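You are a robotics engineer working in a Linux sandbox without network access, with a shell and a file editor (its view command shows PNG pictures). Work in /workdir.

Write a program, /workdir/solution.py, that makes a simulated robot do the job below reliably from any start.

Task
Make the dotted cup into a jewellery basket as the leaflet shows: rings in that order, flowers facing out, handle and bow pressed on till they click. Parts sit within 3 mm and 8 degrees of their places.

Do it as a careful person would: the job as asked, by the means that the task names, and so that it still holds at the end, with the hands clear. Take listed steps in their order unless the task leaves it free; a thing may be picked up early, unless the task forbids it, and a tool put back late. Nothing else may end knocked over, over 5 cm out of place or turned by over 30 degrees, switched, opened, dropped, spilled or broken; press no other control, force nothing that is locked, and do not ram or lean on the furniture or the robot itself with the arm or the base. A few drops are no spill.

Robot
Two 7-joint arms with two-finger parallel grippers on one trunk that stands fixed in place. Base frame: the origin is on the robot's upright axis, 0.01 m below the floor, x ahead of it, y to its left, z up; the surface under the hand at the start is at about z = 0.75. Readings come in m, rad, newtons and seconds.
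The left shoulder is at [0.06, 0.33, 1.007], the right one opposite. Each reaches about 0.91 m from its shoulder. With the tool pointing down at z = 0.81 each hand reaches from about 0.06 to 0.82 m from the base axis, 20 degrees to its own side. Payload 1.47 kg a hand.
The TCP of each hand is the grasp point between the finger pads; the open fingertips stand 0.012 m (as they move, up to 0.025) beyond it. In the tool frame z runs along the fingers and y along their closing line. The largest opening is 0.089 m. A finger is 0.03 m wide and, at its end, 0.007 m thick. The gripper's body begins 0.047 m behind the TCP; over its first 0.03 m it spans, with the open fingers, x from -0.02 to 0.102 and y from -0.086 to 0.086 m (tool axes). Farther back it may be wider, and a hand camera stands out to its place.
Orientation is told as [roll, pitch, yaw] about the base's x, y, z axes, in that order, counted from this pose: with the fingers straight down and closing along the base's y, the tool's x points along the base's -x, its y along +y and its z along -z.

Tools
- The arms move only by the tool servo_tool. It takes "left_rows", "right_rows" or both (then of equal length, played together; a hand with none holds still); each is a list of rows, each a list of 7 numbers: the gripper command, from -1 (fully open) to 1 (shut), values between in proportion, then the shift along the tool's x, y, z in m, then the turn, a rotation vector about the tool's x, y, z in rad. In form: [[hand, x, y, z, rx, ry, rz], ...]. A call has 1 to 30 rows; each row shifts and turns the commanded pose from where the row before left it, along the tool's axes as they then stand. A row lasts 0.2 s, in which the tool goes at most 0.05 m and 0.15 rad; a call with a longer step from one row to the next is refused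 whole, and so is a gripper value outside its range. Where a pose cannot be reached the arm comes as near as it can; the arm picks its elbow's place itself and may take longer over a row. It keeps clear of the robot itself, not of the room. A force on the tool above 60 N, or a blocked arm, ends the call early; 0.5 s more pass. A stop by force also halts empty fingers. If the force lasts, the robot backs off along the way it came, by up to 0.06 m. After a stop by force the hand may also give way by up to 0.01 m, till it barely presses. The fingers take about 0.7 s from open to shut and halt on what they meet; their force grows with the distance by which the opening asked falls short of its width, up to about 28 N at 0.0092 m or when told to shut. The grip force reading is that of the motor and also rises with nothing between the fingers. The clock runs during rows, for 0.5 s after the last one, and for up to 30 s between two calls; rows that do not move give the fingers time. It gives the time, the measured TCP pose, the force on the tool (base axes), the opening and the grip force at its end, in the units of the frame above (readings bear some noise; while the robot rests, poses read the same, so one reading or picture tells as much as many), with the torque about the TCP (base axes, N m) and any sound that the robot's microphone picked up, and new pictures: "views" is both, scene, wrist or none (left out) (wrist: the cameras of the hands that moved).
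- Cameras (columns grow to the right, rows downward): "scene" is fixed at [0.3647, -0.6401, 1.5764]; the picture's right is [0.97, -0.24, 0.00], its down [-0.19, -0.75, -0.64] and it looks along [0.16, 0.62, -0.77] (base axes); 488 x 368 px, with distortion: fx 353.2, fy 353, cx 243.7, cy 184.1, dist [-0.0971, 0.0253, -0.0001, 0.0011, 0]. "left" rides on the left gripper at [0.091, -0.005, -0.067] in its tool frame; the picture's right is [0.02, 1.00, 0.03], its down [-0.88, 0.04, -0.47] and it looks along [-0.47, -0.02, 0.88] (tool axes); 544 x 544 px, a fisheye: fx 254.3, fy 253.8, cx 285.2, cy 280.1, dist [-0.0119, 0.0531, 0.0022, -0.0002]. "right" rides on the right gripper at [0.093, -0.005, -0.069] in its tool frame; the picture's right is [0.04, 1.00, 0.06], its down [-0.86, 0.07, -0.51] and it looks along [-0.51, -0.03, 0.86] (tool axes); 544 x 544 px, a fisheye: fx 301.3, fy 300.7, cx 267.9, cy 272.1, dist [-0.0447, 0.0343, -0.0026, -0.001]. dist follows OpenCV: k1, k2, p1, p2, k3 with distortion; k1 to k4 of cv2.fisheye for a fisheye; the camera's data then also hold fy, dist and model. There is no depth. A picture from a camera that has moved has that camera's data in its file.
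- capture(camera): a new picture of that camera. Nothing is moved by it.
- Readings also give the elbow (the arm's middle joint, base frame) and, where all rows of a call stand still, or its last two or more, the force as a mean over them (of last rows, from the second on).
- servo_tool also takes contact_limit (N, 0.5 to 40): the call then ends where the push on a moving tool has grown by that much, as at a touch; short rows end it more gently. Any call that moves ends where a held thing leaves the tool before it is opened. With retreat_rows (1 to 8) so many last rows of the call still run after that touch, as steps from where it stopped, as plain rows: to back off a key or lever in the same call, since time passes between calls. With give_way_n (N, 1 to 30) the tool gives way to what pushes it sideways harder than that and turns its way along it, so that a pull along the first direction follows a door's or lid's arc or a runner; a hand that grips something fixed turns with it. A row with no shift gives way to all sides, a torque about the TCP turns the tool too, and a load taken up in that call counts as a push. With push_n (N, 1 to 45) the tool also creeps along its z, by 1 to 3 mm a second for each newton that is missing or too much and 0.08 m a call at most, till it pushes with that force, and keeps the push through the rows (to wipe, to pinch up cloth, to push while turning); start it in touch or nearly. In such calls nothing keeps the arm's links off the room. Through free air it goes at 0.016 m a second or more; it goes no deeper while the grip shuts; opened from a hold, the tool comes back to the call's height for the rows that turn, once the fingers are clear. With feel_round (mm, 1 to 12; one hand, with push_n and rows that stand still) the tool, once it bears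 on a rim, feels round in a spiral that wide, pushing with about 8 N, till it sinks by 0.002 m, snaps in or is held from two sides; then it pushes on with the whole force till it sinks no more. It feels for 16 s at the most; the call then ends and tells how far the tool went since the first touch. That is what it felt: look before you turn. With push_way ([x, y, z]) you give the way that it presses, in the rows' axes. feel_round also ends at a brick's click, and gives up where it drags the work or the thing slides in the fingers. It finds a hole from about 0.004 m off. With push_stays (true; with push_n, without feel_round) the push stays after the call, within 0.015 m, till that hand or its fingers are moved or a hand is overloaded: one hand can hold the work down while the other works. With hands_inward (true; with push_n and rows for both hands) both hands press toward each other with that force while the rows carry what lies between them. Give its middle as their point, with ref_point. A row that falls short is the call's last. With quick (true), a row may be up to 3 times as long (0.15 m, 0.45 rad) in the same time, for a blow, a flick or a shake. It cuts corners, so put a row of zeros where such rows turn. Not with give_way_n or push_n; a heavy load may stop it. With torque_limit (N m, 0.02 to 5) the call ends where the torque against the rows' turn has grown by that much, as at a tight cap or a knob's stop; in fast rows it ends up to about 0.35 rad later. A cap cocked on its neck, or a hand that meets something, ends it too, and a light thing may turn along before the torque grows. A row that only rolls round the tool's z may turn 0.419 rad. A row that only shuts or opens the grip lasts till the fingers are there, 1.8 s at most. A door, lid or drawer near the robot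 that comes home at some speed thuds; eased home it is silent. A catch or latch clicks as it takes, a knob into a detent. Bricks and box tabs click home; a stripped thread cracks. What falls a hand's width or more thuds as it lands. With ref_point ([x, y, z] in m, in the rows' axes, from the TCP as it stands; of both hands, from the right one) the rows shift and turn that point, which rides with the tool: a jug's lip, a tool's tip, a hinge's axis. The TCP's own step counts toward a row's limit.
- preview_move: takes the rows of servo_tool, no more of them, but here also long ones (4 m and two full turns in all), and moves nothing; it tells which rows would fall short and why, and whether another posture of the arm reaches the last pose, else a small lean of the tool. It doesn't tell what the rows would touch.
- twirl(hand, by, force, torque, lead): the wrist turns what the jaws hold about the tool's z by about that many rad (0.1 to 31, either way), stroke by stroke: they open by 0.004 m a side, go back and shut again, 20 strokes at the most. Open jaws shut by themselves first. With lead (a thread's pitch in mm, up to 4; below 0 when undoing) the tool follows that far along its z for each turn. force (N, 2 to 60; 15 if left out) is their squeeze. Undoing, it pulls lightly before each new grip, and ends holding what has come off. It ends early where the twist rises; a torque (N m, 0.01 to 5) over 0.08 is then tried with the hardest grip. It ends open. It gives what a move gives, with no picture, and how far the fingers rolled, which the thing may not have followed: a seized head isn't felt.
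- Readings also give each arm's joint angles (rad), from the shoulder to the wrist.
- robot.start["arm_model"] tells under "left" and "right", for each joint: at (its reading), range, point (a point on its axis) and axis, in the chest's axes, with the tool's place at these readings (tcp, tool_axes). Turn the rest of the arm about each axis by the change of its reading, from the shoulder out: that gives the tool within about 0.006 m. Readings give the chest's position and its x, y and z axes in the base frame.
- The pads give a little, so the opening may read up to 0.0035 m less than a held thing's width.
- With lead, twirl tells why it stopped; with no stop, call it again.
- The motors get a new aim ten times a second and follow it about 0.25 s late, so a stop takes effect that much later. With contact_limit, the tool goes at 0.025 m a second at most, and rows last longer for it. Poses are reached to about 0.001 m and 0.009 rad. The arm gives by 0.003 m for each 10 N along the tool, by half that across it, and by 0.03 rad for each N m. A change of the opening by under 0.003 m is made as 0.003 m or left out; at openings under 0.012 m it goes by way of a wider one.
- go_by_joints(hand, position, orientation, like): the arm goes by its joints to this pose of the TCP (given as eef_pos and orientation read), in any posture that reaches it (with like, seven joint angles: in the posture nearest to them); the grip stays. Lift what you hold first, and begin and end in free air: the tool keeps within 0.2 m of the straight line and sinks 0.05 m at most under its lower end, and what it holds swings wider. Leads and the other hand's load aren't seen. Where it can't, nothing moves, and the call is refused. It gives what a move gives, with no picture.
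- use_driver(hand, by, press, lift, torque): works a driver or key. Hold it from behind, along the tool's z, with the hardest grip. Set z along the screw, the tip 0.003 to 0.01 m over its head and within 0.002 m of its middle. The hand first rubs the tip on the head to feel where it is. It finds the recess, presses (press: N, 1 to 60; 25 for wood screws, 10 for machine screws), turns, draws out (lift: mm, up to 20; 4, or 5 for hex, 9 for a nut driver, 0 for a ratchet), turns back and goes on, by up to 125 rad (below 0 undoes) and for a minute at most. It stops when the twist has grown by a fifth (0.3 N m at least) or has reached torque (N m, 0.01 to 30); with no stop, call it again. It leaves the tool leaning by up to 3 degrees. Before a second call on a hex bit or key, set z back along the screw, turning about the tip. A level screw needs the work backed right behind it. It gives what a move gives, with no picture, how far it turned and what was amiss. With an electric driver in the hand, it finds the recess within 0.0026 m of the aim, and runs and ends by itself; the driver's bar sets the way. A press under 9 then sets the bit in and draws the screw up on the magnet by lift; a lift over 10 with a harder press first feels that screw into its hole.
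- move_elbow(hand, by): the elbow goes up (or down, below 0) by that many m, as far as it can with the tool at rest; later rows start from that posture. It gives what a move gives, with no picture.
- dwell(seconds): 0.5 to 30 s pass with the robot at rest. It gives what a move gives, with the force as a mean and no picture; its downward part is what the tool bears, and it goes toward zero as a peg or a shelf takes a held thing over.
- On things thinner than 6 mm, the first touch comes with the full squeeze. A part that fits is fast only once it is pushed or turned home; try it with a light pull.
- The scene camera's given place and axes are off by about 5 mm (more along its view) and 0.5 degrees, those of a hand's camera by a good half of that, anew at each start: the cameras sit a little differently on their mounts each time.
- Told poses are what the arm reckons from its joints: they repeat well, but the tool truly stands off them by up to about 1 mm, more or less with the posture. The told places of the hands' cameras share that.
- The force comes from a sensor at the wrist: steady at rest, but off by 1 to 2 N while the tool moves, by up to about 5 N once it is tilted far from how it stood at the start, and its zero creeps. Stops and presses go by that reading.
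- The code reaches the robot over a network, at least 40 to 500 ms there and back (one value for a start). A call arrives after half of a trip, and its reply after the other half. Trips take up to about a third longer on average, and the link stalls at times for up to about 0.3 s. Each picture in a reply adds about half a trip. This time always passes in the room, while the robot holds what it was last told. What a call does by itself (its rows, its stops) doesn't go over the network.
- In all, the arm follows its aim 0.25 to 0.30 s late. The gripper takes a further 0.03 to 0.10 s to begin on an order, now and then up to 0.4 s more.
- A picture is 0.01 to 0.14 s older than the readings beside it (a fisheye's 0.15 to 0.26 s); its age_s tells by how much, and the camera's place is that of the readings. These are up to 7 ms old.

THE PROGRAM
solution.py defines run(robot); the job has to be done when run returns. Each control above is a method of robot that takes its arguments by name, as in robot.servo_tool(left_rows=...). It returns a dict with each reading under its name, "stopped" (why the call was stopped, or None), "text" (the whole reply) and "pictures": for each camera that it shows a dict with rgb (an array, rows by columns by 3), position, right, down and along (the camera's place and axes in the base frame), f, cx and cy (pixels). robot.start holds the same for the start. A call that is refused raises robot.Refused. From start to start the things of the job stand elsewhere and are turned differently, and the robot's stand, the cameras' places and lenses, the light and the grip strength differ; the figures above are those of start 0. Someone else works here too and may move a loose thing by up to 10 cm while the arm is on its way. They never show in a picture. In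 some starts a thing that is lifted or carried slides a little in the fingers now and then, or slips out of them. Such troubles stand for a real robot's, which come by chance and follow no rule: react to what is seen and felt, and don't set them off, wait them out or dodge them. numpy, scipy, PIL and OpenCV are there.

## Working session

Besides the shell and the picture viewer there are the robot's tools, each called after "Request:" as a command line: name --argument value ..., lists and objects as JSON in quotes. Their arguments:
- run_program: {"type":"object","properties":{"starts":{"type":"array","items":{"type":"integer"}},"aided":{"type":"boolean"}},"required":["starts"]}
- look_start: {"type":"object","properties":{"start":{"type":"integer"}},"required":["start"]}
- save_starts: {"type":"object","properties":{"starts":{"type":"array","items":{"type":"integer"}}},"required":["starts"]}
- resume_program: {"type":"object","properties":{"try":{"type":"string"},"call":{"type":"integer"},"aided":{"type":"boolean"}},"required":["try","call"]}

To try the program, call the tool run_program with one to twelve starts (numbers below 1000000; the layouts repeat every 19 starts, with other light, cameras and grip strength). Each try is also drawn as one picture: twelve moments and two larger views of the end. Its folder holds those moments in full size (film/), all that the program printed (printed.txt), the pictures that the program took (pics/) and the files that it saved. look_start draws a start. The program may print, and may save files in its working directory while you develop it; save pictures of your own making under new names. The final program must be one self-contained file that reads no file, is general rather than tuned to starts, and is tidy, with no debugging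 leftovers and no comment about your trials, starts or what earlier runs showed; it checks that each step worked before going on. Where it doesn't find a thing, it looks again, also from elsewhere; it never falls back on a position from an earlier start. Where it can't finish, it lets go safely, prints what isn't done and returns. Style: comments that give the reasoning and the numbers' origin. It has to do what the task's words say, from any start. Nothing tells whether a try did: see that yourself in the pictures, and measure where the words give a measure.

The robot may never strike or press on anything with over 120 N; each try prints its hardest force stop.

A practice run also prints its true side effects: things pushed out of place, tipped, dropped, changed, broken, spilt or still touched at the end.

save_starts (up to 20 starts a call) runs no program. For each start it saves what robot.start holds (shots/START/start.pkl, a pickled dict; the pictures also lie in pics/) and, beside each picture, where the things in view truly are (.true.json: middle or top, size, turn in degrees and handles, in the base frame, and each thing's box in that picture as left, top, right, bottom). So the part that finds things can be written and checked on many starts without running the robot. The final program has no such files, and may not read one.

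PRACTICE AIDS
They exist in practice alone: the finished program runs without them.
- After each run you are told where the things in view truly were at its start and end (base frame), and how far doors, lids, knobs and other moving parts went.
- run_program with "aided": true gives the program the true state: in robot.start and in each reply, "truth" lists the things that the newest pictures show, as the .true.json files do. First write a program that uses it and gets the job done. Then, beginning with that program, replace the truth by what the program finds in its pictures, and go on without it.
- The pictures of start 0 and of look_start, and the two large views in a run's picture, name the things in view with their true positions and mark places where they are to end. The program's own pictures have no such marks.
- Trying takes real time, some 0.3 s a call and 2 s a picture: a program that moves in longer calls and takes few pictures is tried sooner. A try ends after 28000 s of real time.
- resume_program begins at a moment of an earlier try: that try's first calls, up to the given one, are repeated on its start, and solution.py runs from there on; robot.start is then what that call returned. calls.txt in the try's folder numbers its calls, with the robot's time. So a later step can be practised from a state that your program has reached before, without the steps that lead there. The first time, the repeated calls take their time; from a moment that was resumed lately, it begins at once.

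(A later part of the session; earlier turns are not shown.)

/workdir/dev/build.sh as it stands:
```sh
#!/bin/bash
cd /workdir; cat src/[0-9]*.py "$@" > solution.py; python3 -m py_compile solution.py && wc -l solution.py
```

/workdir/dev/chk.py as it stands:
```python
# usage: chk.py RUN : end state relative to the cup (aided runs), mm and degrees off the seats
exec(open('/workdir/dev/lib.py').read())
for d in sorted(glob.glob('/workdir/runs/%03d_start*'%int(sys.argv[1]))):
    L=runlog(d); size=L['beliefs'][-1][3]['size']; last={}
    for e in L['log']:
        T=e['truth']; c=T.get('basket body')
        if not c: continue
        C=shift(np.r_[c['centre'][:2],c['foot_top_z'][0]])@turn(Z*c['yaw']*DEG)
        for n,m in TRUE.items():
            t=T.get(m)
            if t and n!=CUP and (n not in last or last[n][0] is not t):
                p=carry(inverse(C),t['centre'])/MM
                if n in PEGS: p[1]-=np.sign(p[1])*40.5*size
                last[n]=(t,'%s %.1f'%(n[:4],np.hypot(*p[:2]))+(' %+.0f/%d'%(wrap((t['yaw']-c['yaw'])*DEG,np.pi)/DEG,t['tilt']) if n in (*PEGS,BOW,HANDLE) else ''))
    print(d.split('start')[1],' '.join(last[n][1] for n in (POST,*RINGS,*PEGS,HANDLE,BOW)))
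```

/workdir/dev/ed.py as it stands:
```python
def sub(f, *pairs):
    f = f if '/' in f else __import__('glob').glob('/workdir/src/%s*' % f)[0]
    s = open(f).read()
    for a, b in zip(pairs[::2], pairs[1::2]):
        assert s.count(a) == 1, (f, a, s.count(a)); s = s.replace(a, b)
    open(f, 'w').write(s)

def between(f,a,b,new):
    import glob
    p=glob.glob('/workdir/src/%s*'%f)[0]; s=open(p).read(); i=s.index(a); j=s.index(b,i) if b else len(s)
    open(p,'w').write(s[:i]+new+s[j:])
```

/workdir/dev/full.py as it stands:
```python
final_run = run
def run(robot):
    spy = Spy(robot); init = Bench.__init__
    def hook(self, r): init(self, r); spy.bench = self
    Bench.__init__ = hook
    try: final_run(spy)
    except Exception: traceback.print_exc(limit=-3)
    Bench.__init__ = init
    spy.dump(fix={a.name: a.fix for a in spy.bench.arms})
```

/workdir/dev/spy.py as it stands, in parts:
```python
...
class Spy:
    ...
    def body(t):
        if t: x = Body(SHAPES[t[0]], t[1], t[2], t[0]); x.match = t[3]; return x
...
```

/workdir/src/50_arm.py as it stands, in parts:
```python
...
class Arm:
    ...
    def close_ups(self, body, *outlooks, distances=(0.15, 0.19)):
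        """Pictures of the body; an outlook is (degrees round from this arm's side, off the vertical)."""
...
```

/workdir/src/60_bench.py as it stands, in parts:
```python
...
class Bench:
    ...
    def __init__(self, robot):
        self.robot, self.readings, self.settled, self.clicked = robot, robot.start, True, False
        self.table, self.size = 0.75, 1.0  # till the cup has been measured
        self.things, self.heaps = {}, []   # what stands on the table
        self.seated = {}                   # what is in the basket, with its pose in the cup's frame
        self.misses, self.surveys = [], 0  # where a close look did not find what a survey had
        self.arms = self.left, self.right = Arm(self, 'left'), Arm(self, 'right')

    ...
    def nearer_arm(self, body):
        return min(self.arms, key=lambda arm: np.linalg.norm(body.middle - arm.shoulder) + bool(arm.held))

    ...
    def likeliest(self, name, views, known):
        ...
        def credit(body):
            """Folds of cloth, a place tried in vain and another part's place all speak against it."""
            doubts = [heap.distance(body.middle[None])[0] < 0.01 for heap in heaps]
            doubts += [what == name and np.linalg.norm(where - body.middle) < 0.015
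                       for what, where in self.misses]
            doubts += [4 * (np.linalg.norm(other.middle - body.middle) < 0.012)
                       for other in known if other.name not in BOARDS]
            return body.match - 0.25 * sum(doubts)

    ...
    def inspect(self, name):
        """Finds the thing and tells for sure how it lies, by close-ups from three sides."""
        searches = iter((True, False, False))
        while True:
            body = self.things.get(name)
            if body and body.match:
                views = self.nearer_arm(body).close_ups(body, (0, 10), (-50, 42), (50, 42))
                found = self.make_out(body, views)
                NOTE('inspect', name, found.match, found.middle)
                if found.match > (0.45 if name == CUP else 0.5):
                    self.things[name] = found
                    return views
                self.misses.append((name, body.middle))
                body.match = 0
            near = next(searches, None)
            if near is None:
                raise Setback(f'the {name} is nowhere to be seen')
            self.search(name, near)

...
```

```bash
cd /workdir && cat > tmp/e.py <<'E'
exec(open('dev/ed.py').read())
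sub('60',"""                views = self.nearer_arm(body).close_ups(body, (0, 10), (-50, 42), (50, 42))
""","""                side = (0, 40, -40)[len(self.misses) % 3]  # what is doubtful from here may be plain from there
                views = self.nearer_arm(body).close_ups(body, (0, 10), (side - 50, 42), (side + 50, 42))
""","self.misses.append((name, body.middle))","self.misses.append(found)",
"""            doubts += [what == name and np.linalg.norm(where - body.middle) < 0.015
                       for what, where in self.misses]""","""            doubts += [np.linalg.norm(miss.middle - body.middle) < 0.025
                       for miss in self.misses if miss.name == name and miss.match < 0.35]""",
"# where a close look did not find what a survey had","# what a close look did not bear out")
E
python3 tmp/e.py; python3 dev/chk.py 25 2>&1 | tail -8;  grep -h -A1 "inspect bow 0.47" runs/02*/notes.txt; dev/build.sh dev/spy.py dev/full.py
```

```text
207 ring 0.0 gold 1.4 silv 0.0 red  1.0 blue 1.0 whit 1.1 +1/7 yell 0.5 +0/8 hand 0.0 +0/0 bow 0.0 +0/0
208 ring 0.0 gold 1.0 silv 2.2 red  1.4 blue 2.2 whit 0.7 +1/8 yell 0.7 +1/8 hand 0.0 +0/0 bow 0.0 +0/0
209 ring 1.0 gold 1.4 silv 1.0 red  1.0 blue 1.4 whit 0.7 +1/8 yell 1.6 +1/8 hand 0.0 +0/0 bow 0.0 +0/0
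210 ring 0.0 gold 1.0 silv 1.0 red  1.0 blue 0.0 whit 275.8 -53/0 yell 289.6 -29/90 hand 400.3 -8/3 bow 385.8 +55/90
211 ring 1.0 gold 1.4 silv 1.4 red  2.0 blue 1.4 whit 1.3 +2/8 yell 1.0 +0/8 hand 0.0 +0/0 bow 0.0 +1/0
212 ring 0.0 gold 1.0 silv 1.0 red  1.0 blue 1.4 whit 0.1 +0/8 yell 1.0 +2/8 hand 0.0 +0/0 bow 0.0 +0/0
219 ring 1.4 gold 2.0 silv 1.0 red  1.0 blue 1.0 whit 1.0 +2/8 yell 0.6 +2/8 hand 0.0 +0/0 bow 0.0 +1/0
222 ring 0.0 gold 0.0 silv 1.0 red  1.4 blue 1.0 whit 0.1 -1/8 yell 0.1 +0/8 hand 0.0 +0/0 bow 0.0 +0/0
656: inspect bow 0.47 [ 0.57 -0.24  0.76]
665: locate bow 0.69 [ 0.55 -0.27  0.76]
2143 solution.py
```

Request:
run_program --starts '[210,301,302,303,304,305,306,307]' --aided true

```text
start 210: the program ran to its end; ended at 1304 s after 815 calls; force stops 0; side effects: none; picture: runs/026_start210/film.png
truly, at the start (base frame, m): basket body middle [0.668, 0.041, 0.756], turned -78.0 degrees; ring post middle [0.757, 0.155, 0.759], turned -100.0 degrees; wide gold ring middle [0.624, 0.274, 0.747], turned -115.0 degrees; blue stone ring middle [0.686, 0.252, 0.747], turned -91.0 degrees; red stone ring middle [0.602, 0.211, 0.747], turned -42.0 degrees; wide silver ring middle [0.664, 0.189, 0.747], turned 151.0 degrees; white flower peg middle [0.519, -0.257, 0.747], turned 39.0 degrees; yellow flower peg middle [0.586, -0.236, 0.742], turned -117.0 degrees; arched handle middle [0.694, -0.249, 0.782], turned -96.0 degrees; white bow middle [0.734, -0.153, 0.737], turned 147.0 degrees; ring board middle [0.695, 0.249, 0.74], turned -109.0 degrees; trim board middle [0.664, -0.284, 0.745], turned -96.0 degrees
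truly, at the end (base frame, m): basket body middle [0.382, 0.0, 0.756], turned -89.0 degrees; ring post middle [0.382, -0.001, 0.759], turned -59.0 degrees; blue stone ring middle [0.38, 0.001, 0.749], turned -134.0 degrees; red stone ring middle [0.38, 0.0, 0.755], turned -103.0 degrees; wide silver ring middle [0.381, 0.0, 0.76], turned 85.0 degrees; white flower peg middle [0.344, -0.001, 0.78], turned -89.0 degrees; yellow flower peg middle [0.42, 0.001, 0.78], turned 91.0 degrees; arched handle middle [0.382, 0.0, 0.803], turned 91.0 degrees; white bow middle [0.382, 0.0, 0.85], turned -89.0 degrees; trim board middle [0.664, -0.284, 0.745], turned -96.0 degrees
The basket is finished.

start 301: the program ran to its end; ended at 1508 s after 847 calls; force stops 0; side effects: none; picture: runs/026_start301/film.png
truly, at the start (base frame, m): basket body middle [0.708, -0.108, 0.76], turned -126.0 degrees; ring post middle [0.857, 0.207, 0.764], turned 33.0 degrees; wide gold ring middle [0.662, 0.193, 0.751], turned 52.0 degrees; blue stone ring middle [0.718, 0.156, 0.751], turned 72.0 degrees; red stone ring middle [0.756, 0.213, 0.751], turned 95.0 degrees; wide silver ring middle [0.699, 0.25, 0.751], turned -41.0 degrees; white flower peg middle [0.519, -0.303, 0.746], turned 129.0 degrees; yellow flower peg middle [0.733, -0.237, 0.746], turned -115.0 degrees; arched handle middle [0.664, -0.298, 0.787], turned -95.0 degrees; white bow middle [0.623, -0.279, 0.746], turned -88.0 degrees; trim board middle [0.634, -0.335, 0.749], turned -95.0 degrees
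truly, at the end (base frame, m): basket body middle [0.381, 0.0, 0.76], turned -89.0 degrees; ring post middle [0.381, -0.001, 0.764], turned -132.0 degrees; wide silver ring middle [0.381, 0.0, 0.765], turned -71.0 degrees; white flower peg middle [0.342, -0.001, 0.785], turned -88.0 degrees; yellow flower peg middle [0.42, 0.0, 0.785], turned 90.0 degrees; arched handle middle [0.381, 0.0, 0.809], turned 91.0 degrees; white bow middle [0.381, 0.0, 0.856], turned -89.0 degrees; trim board middle [0.634, -0.335, 0.749], turned -95.0 degrees
The basket is finished.

start 302: the program ran to its end; ended at 1224 s after 807 calls; force stops 0; side effects: none; picture: runs/026_start302/film.png
truly, at the start (base frame, m): basket body middle [0.62, 0.084, 0.774], turned -62.0 degrees; ring post middle [0.652, 0.408, 0.777], turned -33.0 degrees; wide gold ring middle [0.501, 0.33, 0.763], turned -74.0 degrees; blue stone ring middle [0.576, 0.336, 0.763], turned 114.0 degrees; red stone ring middle [0.582, 0.261, 0.763], turned -44.0 degrees; wide silver ring middle [0.507, 0.255, 0.763], turned -24.0 degrees; white flower peg middle [0.507, -0.314, 0.758], turned -136.0 degrees; yellow flower peg middle [0.649, -0.347, 0.758], turned -18.0 degrees; arched handle middle [0.637, -0.243, 0.803], turned -90.0 degrees; white bow middle [0.549, -0.187, 0.758], turned 76.0 degrees; trim board middle [0.608, -0.286, 0.761], turned -90.0 degrees; ring board middle [0.587, 0.337, 0.756], turned -85.0 degrees
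truly, at the end (base frame, m): basket body middle [0.38, 0.001, 0.774], turned -88.0 degrees; ring post middle [0.38, 0.001, 0.777], turned -77.0 degrees; wide gold ring middle [0.381, 0.001, 0.759], turned -133.0 degrees; blue stone ring middle [0.379, 0.002, 0.766], turned 56.0 degrees; red stone ring middle [0.38, 0.001, 0.772], turned -87.0 degrees; wide silver ring middle [0.379, 0.002, 0.778], turned -92.0 degrees; white flower peg middle [0.337, 0.0, 0.801], turned -89.0 degrees; yellow flower peg middle [0.424, 0.002, 0.801], turned 91.0 degrees; arched handle middle [0.38, 0.001, 0.827], turned 92.0 degrees; white bow middle [0.38, 0.001, 0.88], turned -87.0 degrees; ring board middle [0.587, 0.337, 0.756], turned -85.0 degrees; trim board middle [0.608, -0.286, 0.761], turned -90.0 degrees
Setback: the silver ring slipped out of the fingers.
The basket is finished.

start 303: the program ran to its end; ended at 1323 s after 754 calls; force stops 0; side effects: none; picture: runs/026_start303/film.png
truly, at the start (base frame, m): basket body middle [0.634, 0.096, 0.775], turned -98.0 degrees; ring post middle [0.527, 0.409, 0.779], turned -140.0 degrees; wide gold ring middle [0.539, 0.336, 0.765], turned -52.0 degrees; blue stone ring middle [0.635, 0.295, 0.765], turned 143.0 degrees; red stone ring middle [0.607, 0.363, 0.765], turned 167.0 degrees; wide silver ring middle [0.567, 0.268, 0.765], turned -173.0 degrees; white flower peg middle [0.557, -0.104, 0.76], turned -52.0 degrees; yellow flower peg middle [0.658, -0.276, 0.76], turned 67.0 degrees; arched handle middle [0.696, -0.118, 0.804], turned -94.0 degrees; white bow middle [0.787, -0.117, 0.76], turned -91.0 degrees; trim board middle [0.659, -0.157, 0.763], turned -94.0 degrees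; ring board middle [0.617, 0.367, 0.758], turned -68.0 degrees
truly, at the end (base frame, m): basket body middle [0.382, -0.001, 0.775], turned -89.0 degrees; ring post middle [0.381, -0.001, 0.779], turned 152.0 degrees; wide silver ring middle [0.381, -0.001, 0.78], turned 115.0 degrees; white flower peg middle [0.339, 0.0, 0.802], turned -89.0 degrees; yellow flower peg middle [0.443, -0.205, 0.755], turned -38.0 degrees; arched handle middle [0.696, -0.118, 0.804], turned -94.0 degrees; white bow middle [0.787, -0.117, 0.76], turned -91.0 degrees; ring board middle [0.617, 0.367, 0.758], turned -68.0 degrees
Setback: the cup slipped out of the fingers.
Setback: the yellow flower peg slipped out of the fingers.
Setback: no hand can take the yellow flower peg as it lies.
Setback: no hand can take the yellow flower peg as it lies.
Setback: no hand can take the yellow flower peg as it lies.
Setback: no hand can take the yellow flower peg as it lies.
Setback: no hand can take the yellow flower peg as it lies.
Setback: no hand can take the yellow flower peg as it lies.
Setback: no hand can take the yellow flower peg as it lies.
Cannot go on: no hand can take the yellow flower peg as it lies.
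Not in place: yellow flower peg, handle, bow.

start 304: the program ran to its end; ended at 1294 s after 817 calls; force stops 0; side effects: none; picture: runs/026_start304/film.png
truly, at the start (base frame, m): basket body middle [0.631, 0.037, 0.774], turned -88.0 degrees; ring post middle [0.707, 0.161, 0.777], turned -99.0 degrees; wide gold ring middle [0.557, 0.164, 0.765], turned -87.0 degrees; blue stone ring middle [0.624, 0.166, 0.765], turned 124.0 degrees; red stone ring middle [0.622, 0.233, 0.765], turned 159.0 degrees; wide silver ring middle [0.555, 0.231, 0.765], turned 175.0 degrees; white flower peg middle [0.475, -0.36, 0.76], turned -165.0 degrees; yellow flower peg middle [0.549, -0.177, 0.765], turned -41.0 degrees; arched handle middle [0.627, -0.286, 0.801], turned -97.0 degrees; white bow middle [0.72, -0.32, 0.76], turned 27.0 degrees; ring board middle [0.632, 0.233, 0.758], turned -89.0 degrees; trim board middle [0.596, -0.321, 0.762], turned -97.0 degrees
truly, at the end (base frame, m): basket body middle [0.379, -0.001, 0.774], turned -89.0 degrees; ring post middle [0.379, -0.001, 0.777], turned -142.0 degrees; white flower peg middle [0.34, -0.001, 0.798], turned -90.0 degrees; yellow flower peg middle [0.418, 0.0, 0.798], turned 92.0 degrees; arched handle middle [0.379, -0.001, 0.822], turned 91.0 degrees; white bow middle [0.379, -0.001, 0.869], turned -89.0 degrees; trim board middle [0.6, -0.319, 0.762], turned -96.0 degrees; ring board middle [0.632, 0.233, 0.758], turned -89.0 degrees
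The basket is finished.

start 305: the program ran to its end; ended at 1205 s after 641 calls; force stops 0; side effects: none; picture: runs/026_start305/film.png
truly, at the start (base frame, m): basket body middle [0.668, 0.041, 0.756], turned -78.0 degrees; ring post middle [0.757, 0.155, 0.759], turned -100.0 degrees; wide gold ring middle [0.624, 0.274, 0.747], turned -115.0 degrees; blue stone ring middle [0.686, 0.252, 0.747], turned -91.0 degrees; red stone ring middle [0.602, 0.211, 0.747], turned -42.0 degrees; wide silver ring middle [0.664, 0.189, 0.747], turned 151.0 degrees; white flower peg middle [0.519, -0.257, 0.747], turned 39.0 degrees; yellow flower peg middle [0.586, -0.236, 0.742], turned -117.0 degrees; arched handle middle [0.693, -0.249, 0.782], turned -96.0 degrees; white bow middle [0.734, -0.153, 0.737], turned 147.0 degrees; ring board middle [0.695, 0.249, 0.74], turned -109.0 degrees; trim board middle [0.664, -0.284, 0.745], turned -96.0 degrees
truly, at the end (base frame, m): basket body middle [0.379, -0.001, 0.756], turned -89.0 degrees; ring post middle [0.378, 0.0, 0.759], turned -44.0 degrees; wide gold ring middle [0.378, 0.0, 0.743], turned -133.0 degrees; blue stone ring middle [0.378, 0.0, 0.749], turned -117.0 degrees; red stone ring middle [0.378, 0.0, 0.755], turned -87.0 degrees; wide silver ring middle [0.378, 0.0, 0.76], turned 92.0 degrees; white flower peg middle [0.495, -0.13, 0.737], turned 140.0 degrees; yellow flower peg middle [0.586, -0.236, 0.742], turned -117.0 degrees; arched handle middle [0.693, -0.249, 0.782], turned -96.0 degrees; white bow middle [0.734, -0.153, 0.737], turned 147.0 degrees; trim board middle [0.664, -0.284, 0.745], turned -96.0 degrees
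Setback: the white flower peg slipped out of the fingers.
Setback: no hand can take the white flower peg as it lies.
Setback: no hand can take the white flower peg as it lies.
Setback: no hand can take the white flower peg as it lies.
Setback: no hand can take the white flower peg as it lies.
Setback: no hand can take the white flower peg as it lies.
Setback: no hand can take the white flower peg as it lies.
Setback: no hand can take the white flower peg as it lies.
Cannot go on: no hand can take the white flower peg as it lies.
Not in place: white flower peg, yellow flower peg, handle, bow.

start 306: the program ran to its end; ended at 1896 s after 1262 calls; force stops 0; side effects: jb post on the floor; jb ring0 on the floor; picture: runs/026_start306/film.png
truly, at the start (base frame, m): basket body middle [0.689, -0.093, 0.758], turned -87.0 degrees; ring post middle [0.755, 0.164, 0.762], turned 15.0 degrees; wide gold ring middle [0.703, 0.149, 0.749], turned -80.0 degrees; blue stone ring middle [0.634, 0.157, 0.749], turned -80.0 degrees; red stone ring middle [0.695, 0.079, 0.749], turned 132.0 degrees; wide silver ring middle [0.625, 0.088, 0.749], turned 138.0 degrees; white flower peg middle [0.512, -0.332, 0.743], turned 125.0 degrees; yellow flower peg middle [0.599, -0.365, 0.743], turned -126.0 degrees; arched handle middle [0.664, -0.266, 0.786], turned -112.0 degrees; white bow middle [0.671, -0.338, 0.743], turned 166.0 degrees; trim board middle [0.624, -0.293, 0.746], turned -112.0 degrees; ring board middle [0.713, 0.148, 0.742], turned -97.0 degrees
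truly, at the end (base frame, m): basket body middle [0.38, 0.0, 0.758], turned -88.0 degrees; red stone ring middle [0.695, 0.079, 0.749], turned 132.0 degrees; wide silver ring middle [0.625, 0.088, 0.749], turned 138.0 degrees; white flower peg middle [0.512, -0.332, 0.743], turned 125.0 degrees; yellow flower peg middle [0.599, -0.365, 0.743], turned -126.0 degrees; arched handle middle [0.664, -0.266, 0.786], turned -112.0 degrees; white bow middle [0.671, -0.338, 0.743], turned 166.0 degrees; trim board middle [0.624, -0.293, 0.746], turned -112.0 degrees
Setback: the blue stone ring slipped out of the fingers.
Setback: the blue stone ring is nowhere to be seen.
Setback: the blue stone ring is nowhere to be seen.
Setback: the blue stone ring is nowhere to be seen.
Setback: the blue stone ring is nowhere to be seen.
Setback: the blue stone ring is nowhere to be seen.
Setback: the blue stone ring is nowhere to be seen.
Setback: the blue stone ring is nowhere to be seen.
Cannot go on: the blue stone ring is nowhere to be seen.
Not in place: silver ring, red stone ring, blue stone ring, white flower peg, yellow flower peg, handle, bow.

start 307: the program ran to its end; ended at 1445 s after 936 calls; force stops 0; side effects: none; picture: runs/026_start307/film.png
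truly, at the start (base frame, m): basket body middle [0.717, -0.238, 0.761], turned -97.0 degrees; ring post middle [0.794, -0.046, 0.764], turned 109.0 degrees; wide gold ring middle [0.722, 0.056, 0.75], turned 70.0 degrees; blue stone ring middle [0.706, -0.016, 0.75], turned 86.0 degrees; red stone ring middle [0.65, 0.073, 0.75], turned 119.0 degrees; wide silver ring middle [0.633, 0.0, 0.75], turned 138.0 degrees; white flower peg middle [0.441, -0.481, 0.75], turned 130.0 degrees; yellow flower peg middle [0.606, -0.504, 0.745], turned 54.0 degrees; arched handle middle [0.631, -0.52, 0.79], turned -110.0 degrees; white bow middle [0.507, -0.561, 0.745], turned -99.0 degrees; trim board middle [0.588, -0.549, 0.748], turned -110.0 degrees; ring board middle [0.733, 0.054, 0.743], turned -103.0 degrees
truly, at the end (base frame, m): basket body middle [0.379, 0.0, 0.761], turned -88.0 degrees; ring post middle [0.379, -0.001, 0.764], turned -114.0 degrees; wide silver ring middle [0.378, -0.001, 0.765], turned 154.0 degrees; white flower peg middle [0.336, -0.002, 0.787], turned -87.0 degrees; yellow flower peg middle [0.422, 0.001, 0.787], turned 91.0 degrees; arched handle middle [0.379, 0.0, 0.814], turned 92.0 degrees; white bow middle [0.379, 0.0, 0.866], turned -88.0 degrees; trim board middle [0.588, -0.549, 0.748], turned -110.0 degrees
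The basket is finished.
```

```bash
cd /workdir && wc -l src/*.py && cat src/70_handling.py
```

```text
    15 src/00_head.py
   229 src/10_geometry.py
   159 src/20_models.py
   200 src/30_vision.py
   190 src/40_finding.py
   385 src/50_arm.py
   276 src/60_bench.py
   218 src/70_handling.py
   393 src/80_job.py
  2065 total


# ---------------------------------------------------------------- taking hold and letting go

def rim_pinch(angle):
    """Flat fingers on the curved wall stand 5 mm apart; the wall leans out by 5.4 degrees."""
    spoke = turn(Z * angle * DEG)
    return carry(spoke, (36, 0, CUP_HEIGHT - 6)), carry(spoke @ turn(Y * 5.4 * DEG), X), 4.9, 8


# Where each thing may be pinched, the best way first: the point between the pads, the closing line,
# the width there, and how far the fingertips should reach past the point (mm).
PINCHES = {CUP: [rim_pinch(side * (90 + off)) for off in (0, 20, -20, 40, -40) for side in (-1, 1)],
           POST: [((0, 0, 34), Y, 2 * POST_RADIUS, 7)],
           **dict.fromkeys(RINGS, [((0, 0, RING_HEIGHT / 2), Y, 2 * RING_RADIUS, 1.8)]),
           **dict.fromkeys(PEGS, [((0, 0, 27.5), X, 7.7, 4)]),
           HANDLE: [((0, 0, 86.5), Y, 2 * ROD_RADIUS, 10), ((0, -1.7, 49), X, 76.5, 4)]
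           + [((x, -1.7, 49), X, 2 * ROD_RADIUS, 4) for x in (-35.9, 35.9)],
           BOW: [((0, 0, 14.5), X, 45.8, 5), ((0, 0, 15), Y, 10.4, 5)]}
# These will do only to shift a part that lies awkwardly.
ROUGH_PINCHES = {POST: [((0, 0, DISC_HEIGHT / 2), Y, 2 * DISC_RADIUS, 9)],
                 **dict.fromkeys(PEGS, [((0, 0, 16), Z, PEG_LENGTH, 5), ((0, 0, 19), X, 7.7, 3),
                                        ((0, 0, 6), X, 8.1, 3), ((0, 5.2, 14.2), X, 22.2, 5)]),
                 BOW: [((0, 0, 10.9), Z, 22, 4), ((-18.4, 0, 14.5), Z, 17, 4), ((18.4, 0, 14.5), Z, 17, 4)]}
# Which way is down, in a part's own axes, when it is put down to be taken anew: resting, or about
# to tip over into such a rest.
GOOD_RESTS = {POST: [-Z], HANDLE: [Y], BOW: [Y], **dict.fromkeys(RINGS, [-Z]), **dict.fromkeys(PEGS, [Y])}
TUMBLES = {**dict.fromkeys((POST, *RINGS), [X - 2 * Z]), BOW: [Z + Y],
           **dict.fromkeys(PEGS, [Y - 2.7 * Z, Y + 2.7 * Z, Y + X, Y - X])}
HOVER = 0.04  # the hand comes and goes straight, from this high
Grip = collections.namedtuple('Grip', 'cost grasp width')
Plan = collections.namedtuple('Plan', 'arm grip start gape goal')


def above(pose, by):
    return shift(Z * by) @ pose


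def descent(tool, height):
    return [above(tool, by) for by in np.linspace(height, 0, 7)]


def spun(pose, step=15):
    return [pose @ turn(Z * angle * DEG) for angle in range(0, 360, step)]


def grips(body, goal, rough):
    """All ways to pinch the body as it lies: deep in the fingers and with the hand upright first."""
    down, offers = -body.pose[2, :3], []
    pinches = PINCHES[body.name] + ROUGH_PINCHES.get(body.name, []) * rough
    for rank, (point, closing, width, depth) in enumerate(pinches):
        if abs(closing @ down) > 0.35:
            continue
        width *= MM * body.size
        tilts, sides = (0, 12, -12, 24, -24, 35, -35, 45, -45, 55, -55), (1, -1)[is_round(body):]
        for tilt, side in itertools.product(tilts, sides):
            x = np.cross(side * closing, down)
            pinch = frame(np.cross(x, side * closing), x, np.multiply(point, MM * body.size))
            pinch = pinch @ turn(Y * tilt * DEG)
            leans = np.arccos(np.clip([pinch[:3, 2] @ down, -(goal @ pinch)[2, 2]], -1, 1))
            if leans.max() < 66 * DEG:
                offers += [Grip(0.1 * rank + leans @ leans + 0.4 * less + (aside / 12) ** 2,
                                pinch @ shift([aside * MM, 0, (depth - less) * MM - fingertip(width)]), width)
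                           for less in range(4) for aside in (0, 4, -4, 7, -7, 9, -9, 11, -11)]
    return sorted(offers, key=COST)


def stance(arm, grip, poses, things, gapes, hover=HOVER, rooms=(2.5 * MM, MM)):
    """The handiest of the poses at which the arm can have the body in this grip and open its fingers.

    Gives that pose and the first of the gapes (how much wider than the body) that has room, or None.
    """
    offers = []
    for pose in poses:
        tool = pose @ grip.grasp
        postures = arm.postures(above(tool, hover), 0.18 if min(rooms) > 0 else 0.12, 1)
        if postures:
            shut = arm.hand_room(tool, things, grip.width, False)
            offers += [(arm.strain(joints), pose, descent(tool, hover), joints, shut) for joints in postures]
    offers.sort(key=COST)
    for gape, room in itertools.product(gapes, rooms[-1:] if len(poses) < 3 else rooms):
        for _, pose, way, joints, shut in offers:
            if (shut > room
                    and all(arm.hand_room(stop, things, grip.width + gape, False) > room for stop in way[::-1])
                    and arm.arm_room(joints, things) > 5 * min(rooms) and arm.follows(joints, way)):
                return pose, gape
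    return None


def is_round(body):
    return bool(RESTS[body.name][0][1] == 0 and body.pose[2, 2] > 0.9)


def closes_freely(arm, body, grip):
    """Whether the fingers meet nothing of the body but the pinch, even if they are a little off."""
    tools = [body.pose @ grip.grasp @ shift([aside * MM, 0, MM]) for aside in (-1, 1)]
    return all(clearance(arm.hand(tool, grip.width + 2 * MM), body) > 0.2 * MM for tool in tools)


def plan(bench, body, goals, hover=HOVER, rough=False):
    """An arm and a grip with which the body gets from where it lies to one of the goals, or None."""
    starts, things = spun(body.pose) if is_round(body) else [body.pose], bench.standing(body.name)
    arms = [arm for arm in bench.arms if np.linalg.norm((body.middle - arm.shoulder)[:2]) < 0.9]
    offers = [(grip.cost + 3 * np.linalg.norm(body.middle - arm.shoulder), grip, arm)
              for grip in grips(body, goals[0], rough) for arm in arms]
    for _, grip, arm in sorted(offers, key=COST):
        if arm.hand(body.pose @ grip.grasp, grip.width).bottom > bench.table and closes_freely(arm, body, grip):
            start = stance(arm, grip, starts, things, (10 * MM, 6 * MM, 3.5 * MM))
            end = start and stance(arm, grip, goals, things, (4 * MM,), hover)
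            if end:
                return Plan(arm, grip, *start, end[0])
    return None


def take_hold(body, way):
    """The hand looks twice more on its way down: someone may have moved the body."""
    arm, grip, bench = way.arm, way.grip, way.arm.bench
    body.pose = way.start
    arm.narrow(grip.width + way.gape)
    arm.go(above(body.pose @ grip.grasp, HOVER), descent(body.pose @ grip.grasp, HOVER))
    for height, step in ((0.014, 4 * MM), (0, MM)):
        play = leeway((1.5 * MM, 1.5 * MM, 0.3 * MM), (0, 0, DEG))
        seen = weigh([arm.view()], body, play, bench.around(body), (6, 4, 3, 2, 1, 1))
        NOTE('take', body.name, seen, (body.pose - way.start)[:3, 3] / MM)
        if seen < 0.3:
            body.match = min(body.match, 0.3)
            raise Setback(f'the {body.name} is not where it was')
        tool = body.pose @ grip.grasp
        arm.line(above(tool, arm.aim[2, 3] - tool[2, 3]))
        if arm.line(above(tool, height), step, contact_limit=3) > 1.5 * MM:
            raise Setback(f'the fingers met something on the way to the {body.name}')
    if body.name == HANDLE and body.pose[2, 2] < 0.5:  # the pads reach a lying rod only with the tips on the ground
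        arm.line(above(arm.aim, -2.5 * MM), 0.5 * MM, contact_limit=2)
    arm.jaws(0)
    if abs(arm.opening - grip.width) > 3 * MM:
        arm.jaws(max(grip.width, arm.opening) + way.gape)
        raise Setback(f'the fingers did not close on the {body.name} as they should')
    bench.things.pop(body.name, None)
    arm.held = Body(bench.shape_of(body.name, ALOFT), body.pose, body.size, body.name)
    arm.grasp, arm.width = inverse(body.pose) @ arm.tool, arm.opening


def take(body, way):
    arm = way.arm
    take_hold(body, way)
    arm.line(above(arm.aim, 0.016), 4 * MM)  # slowly off its stud or out of its block
    if body.name != CUP:
        arm.rise(HOVER - 0.016)
    sight_load(arm, [arm.view()])


def sight_load(arm, views):
    """Finds how the body sits between the fingers now; it may have slid or turned on the pads.

    Shading and the fingers' own edges can feign a turn. So a turn is believed only if two cameras
    see it and it matches clearly better.
    """
    body, = arm.load()
    pivot, others = arm.tool @ shift(Z * (fingertip(arm.opening) - 5 * MM)), arm.bench.around(body)
    turns = [body.at(pivot @ turn(Y * angle) @ inverse(pivot) @ body.pose)
             for angle in np.arange(-0.6, 0.6, 1.5 * MM / body.radius)]
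    cases = ([body.at(body.pose)], 0, 0.04), (turns, (2 * DEG, 5 * DEG, 2 * DEG), 0.07)
    old = body.at(body.pose)
    weigh(views, body, leeway((2 * MM, 0.5 * MM, 2 * MM), 0, axes=pivot), others)
    for guesses, play, doubt in cases[:len(views)]:
        guess = seek(views, guesses, 7 * MM, np.linspace(-7, 7, 15) * MM,
                     leeway((2 * MM, 0.5 * MM, 2 * MM), play, axes=pivot), others, keep=4)
        body = guess if guess.match > body.match + doubt else body
    NOTE('load', body.name, body.match, (body.middle - old.middle) @ arm.tool[:3, :3] / MM, apart(body.pose, old.pose)[1] / DEG)
    arm.grasp = inverse(body.pose) @ arm.tool
    return body


def bring(arm, pose, hover):
    """Carries the body to above this pose, high enough to clear the basket even if that is moved."""
    bench = arm.bench
    top = max([body.outward(body.shape.corners)[:, 2].max() for body in bench.standing()
               if body.name in (CUP, *bench.seated)], default=bench.table)
    lift = top + 0.012 - arm.load()[0].bottom
    if lift > 2 * MM and arm.follows(arm.joints, descent(arm.tool, lift)[::-1]):
        arm.rise(lift)
    arm.go(above(pose @ arm.grasp, hover), descent(pose @ arm.grasp, hover))


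def glide(arm, pose):
    """Carries the body straight and slowly to above this pose at its present height, if that is free."""
    tool, things = pose @ arm.grasp, arm.bench.standing()
    goal = above(tool, arm.aim[2, 3] - tool[2, 3])
    spin, by = rotvec(inverse(arm.aim) @ goal), (goal - arm.aim)[:3, 3]
    stops = [shift(by * share) @ arm.aim @ turn(spin * share) for share in np.linspace(0, 1, 40)]
    arm.other.park()
    return (arm.follows(arm.joints, stops) and all(arm.hand_room(stop, things) > 5 * MM for stop in stops)
            and not arm.line(goal))


def let_go(arm):
    """Opens the fingers as far as there is room and draws the hand straight up."""
    body, = arm.load()
    things, arm.held = arm.bench.standing(body.name), None
    gapes = [gape for gape in (10 * MM, 7 * MM) if all(
        arm.hand_room(stop, things, arm.opening + gape) > 2 * MM for stop in descent(arm.tool, HOVER))]
    arm.jaws(arm.opening + max(gapes, default=4 * MM))
    arm.line(above(arm.aim, 0.016), 4 * MM)
    arm.rise(HOVER)
    return body


def set_down(arm, pose):
    """Puts the body on the table, by touch. The cup goes low and slowly: a fall would tip it over."""
    if not (arm.held.name == CUP and glide(arm, pose)):
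        bring(arm, pose, HOVER)
    sight_load(arm, [arm.view()])
    tool = pose @ arm.grasp
    arm.line(above(tool, max(arm.aim[2, 3] - tool[2, 3], 0.01)))
    if arm.line(above(tool, 5 * MM), 4 * MM, contact_limit=3) < 5 * MM:
        arm.line(above(tool, -14 * MM), 0.7 * MM, contact_limit=2)
    body = let_go(arm)
    body.shape, body.match, arm.bench.things[body.name] = arm.bench.shape_of(body.name), 1, body
```

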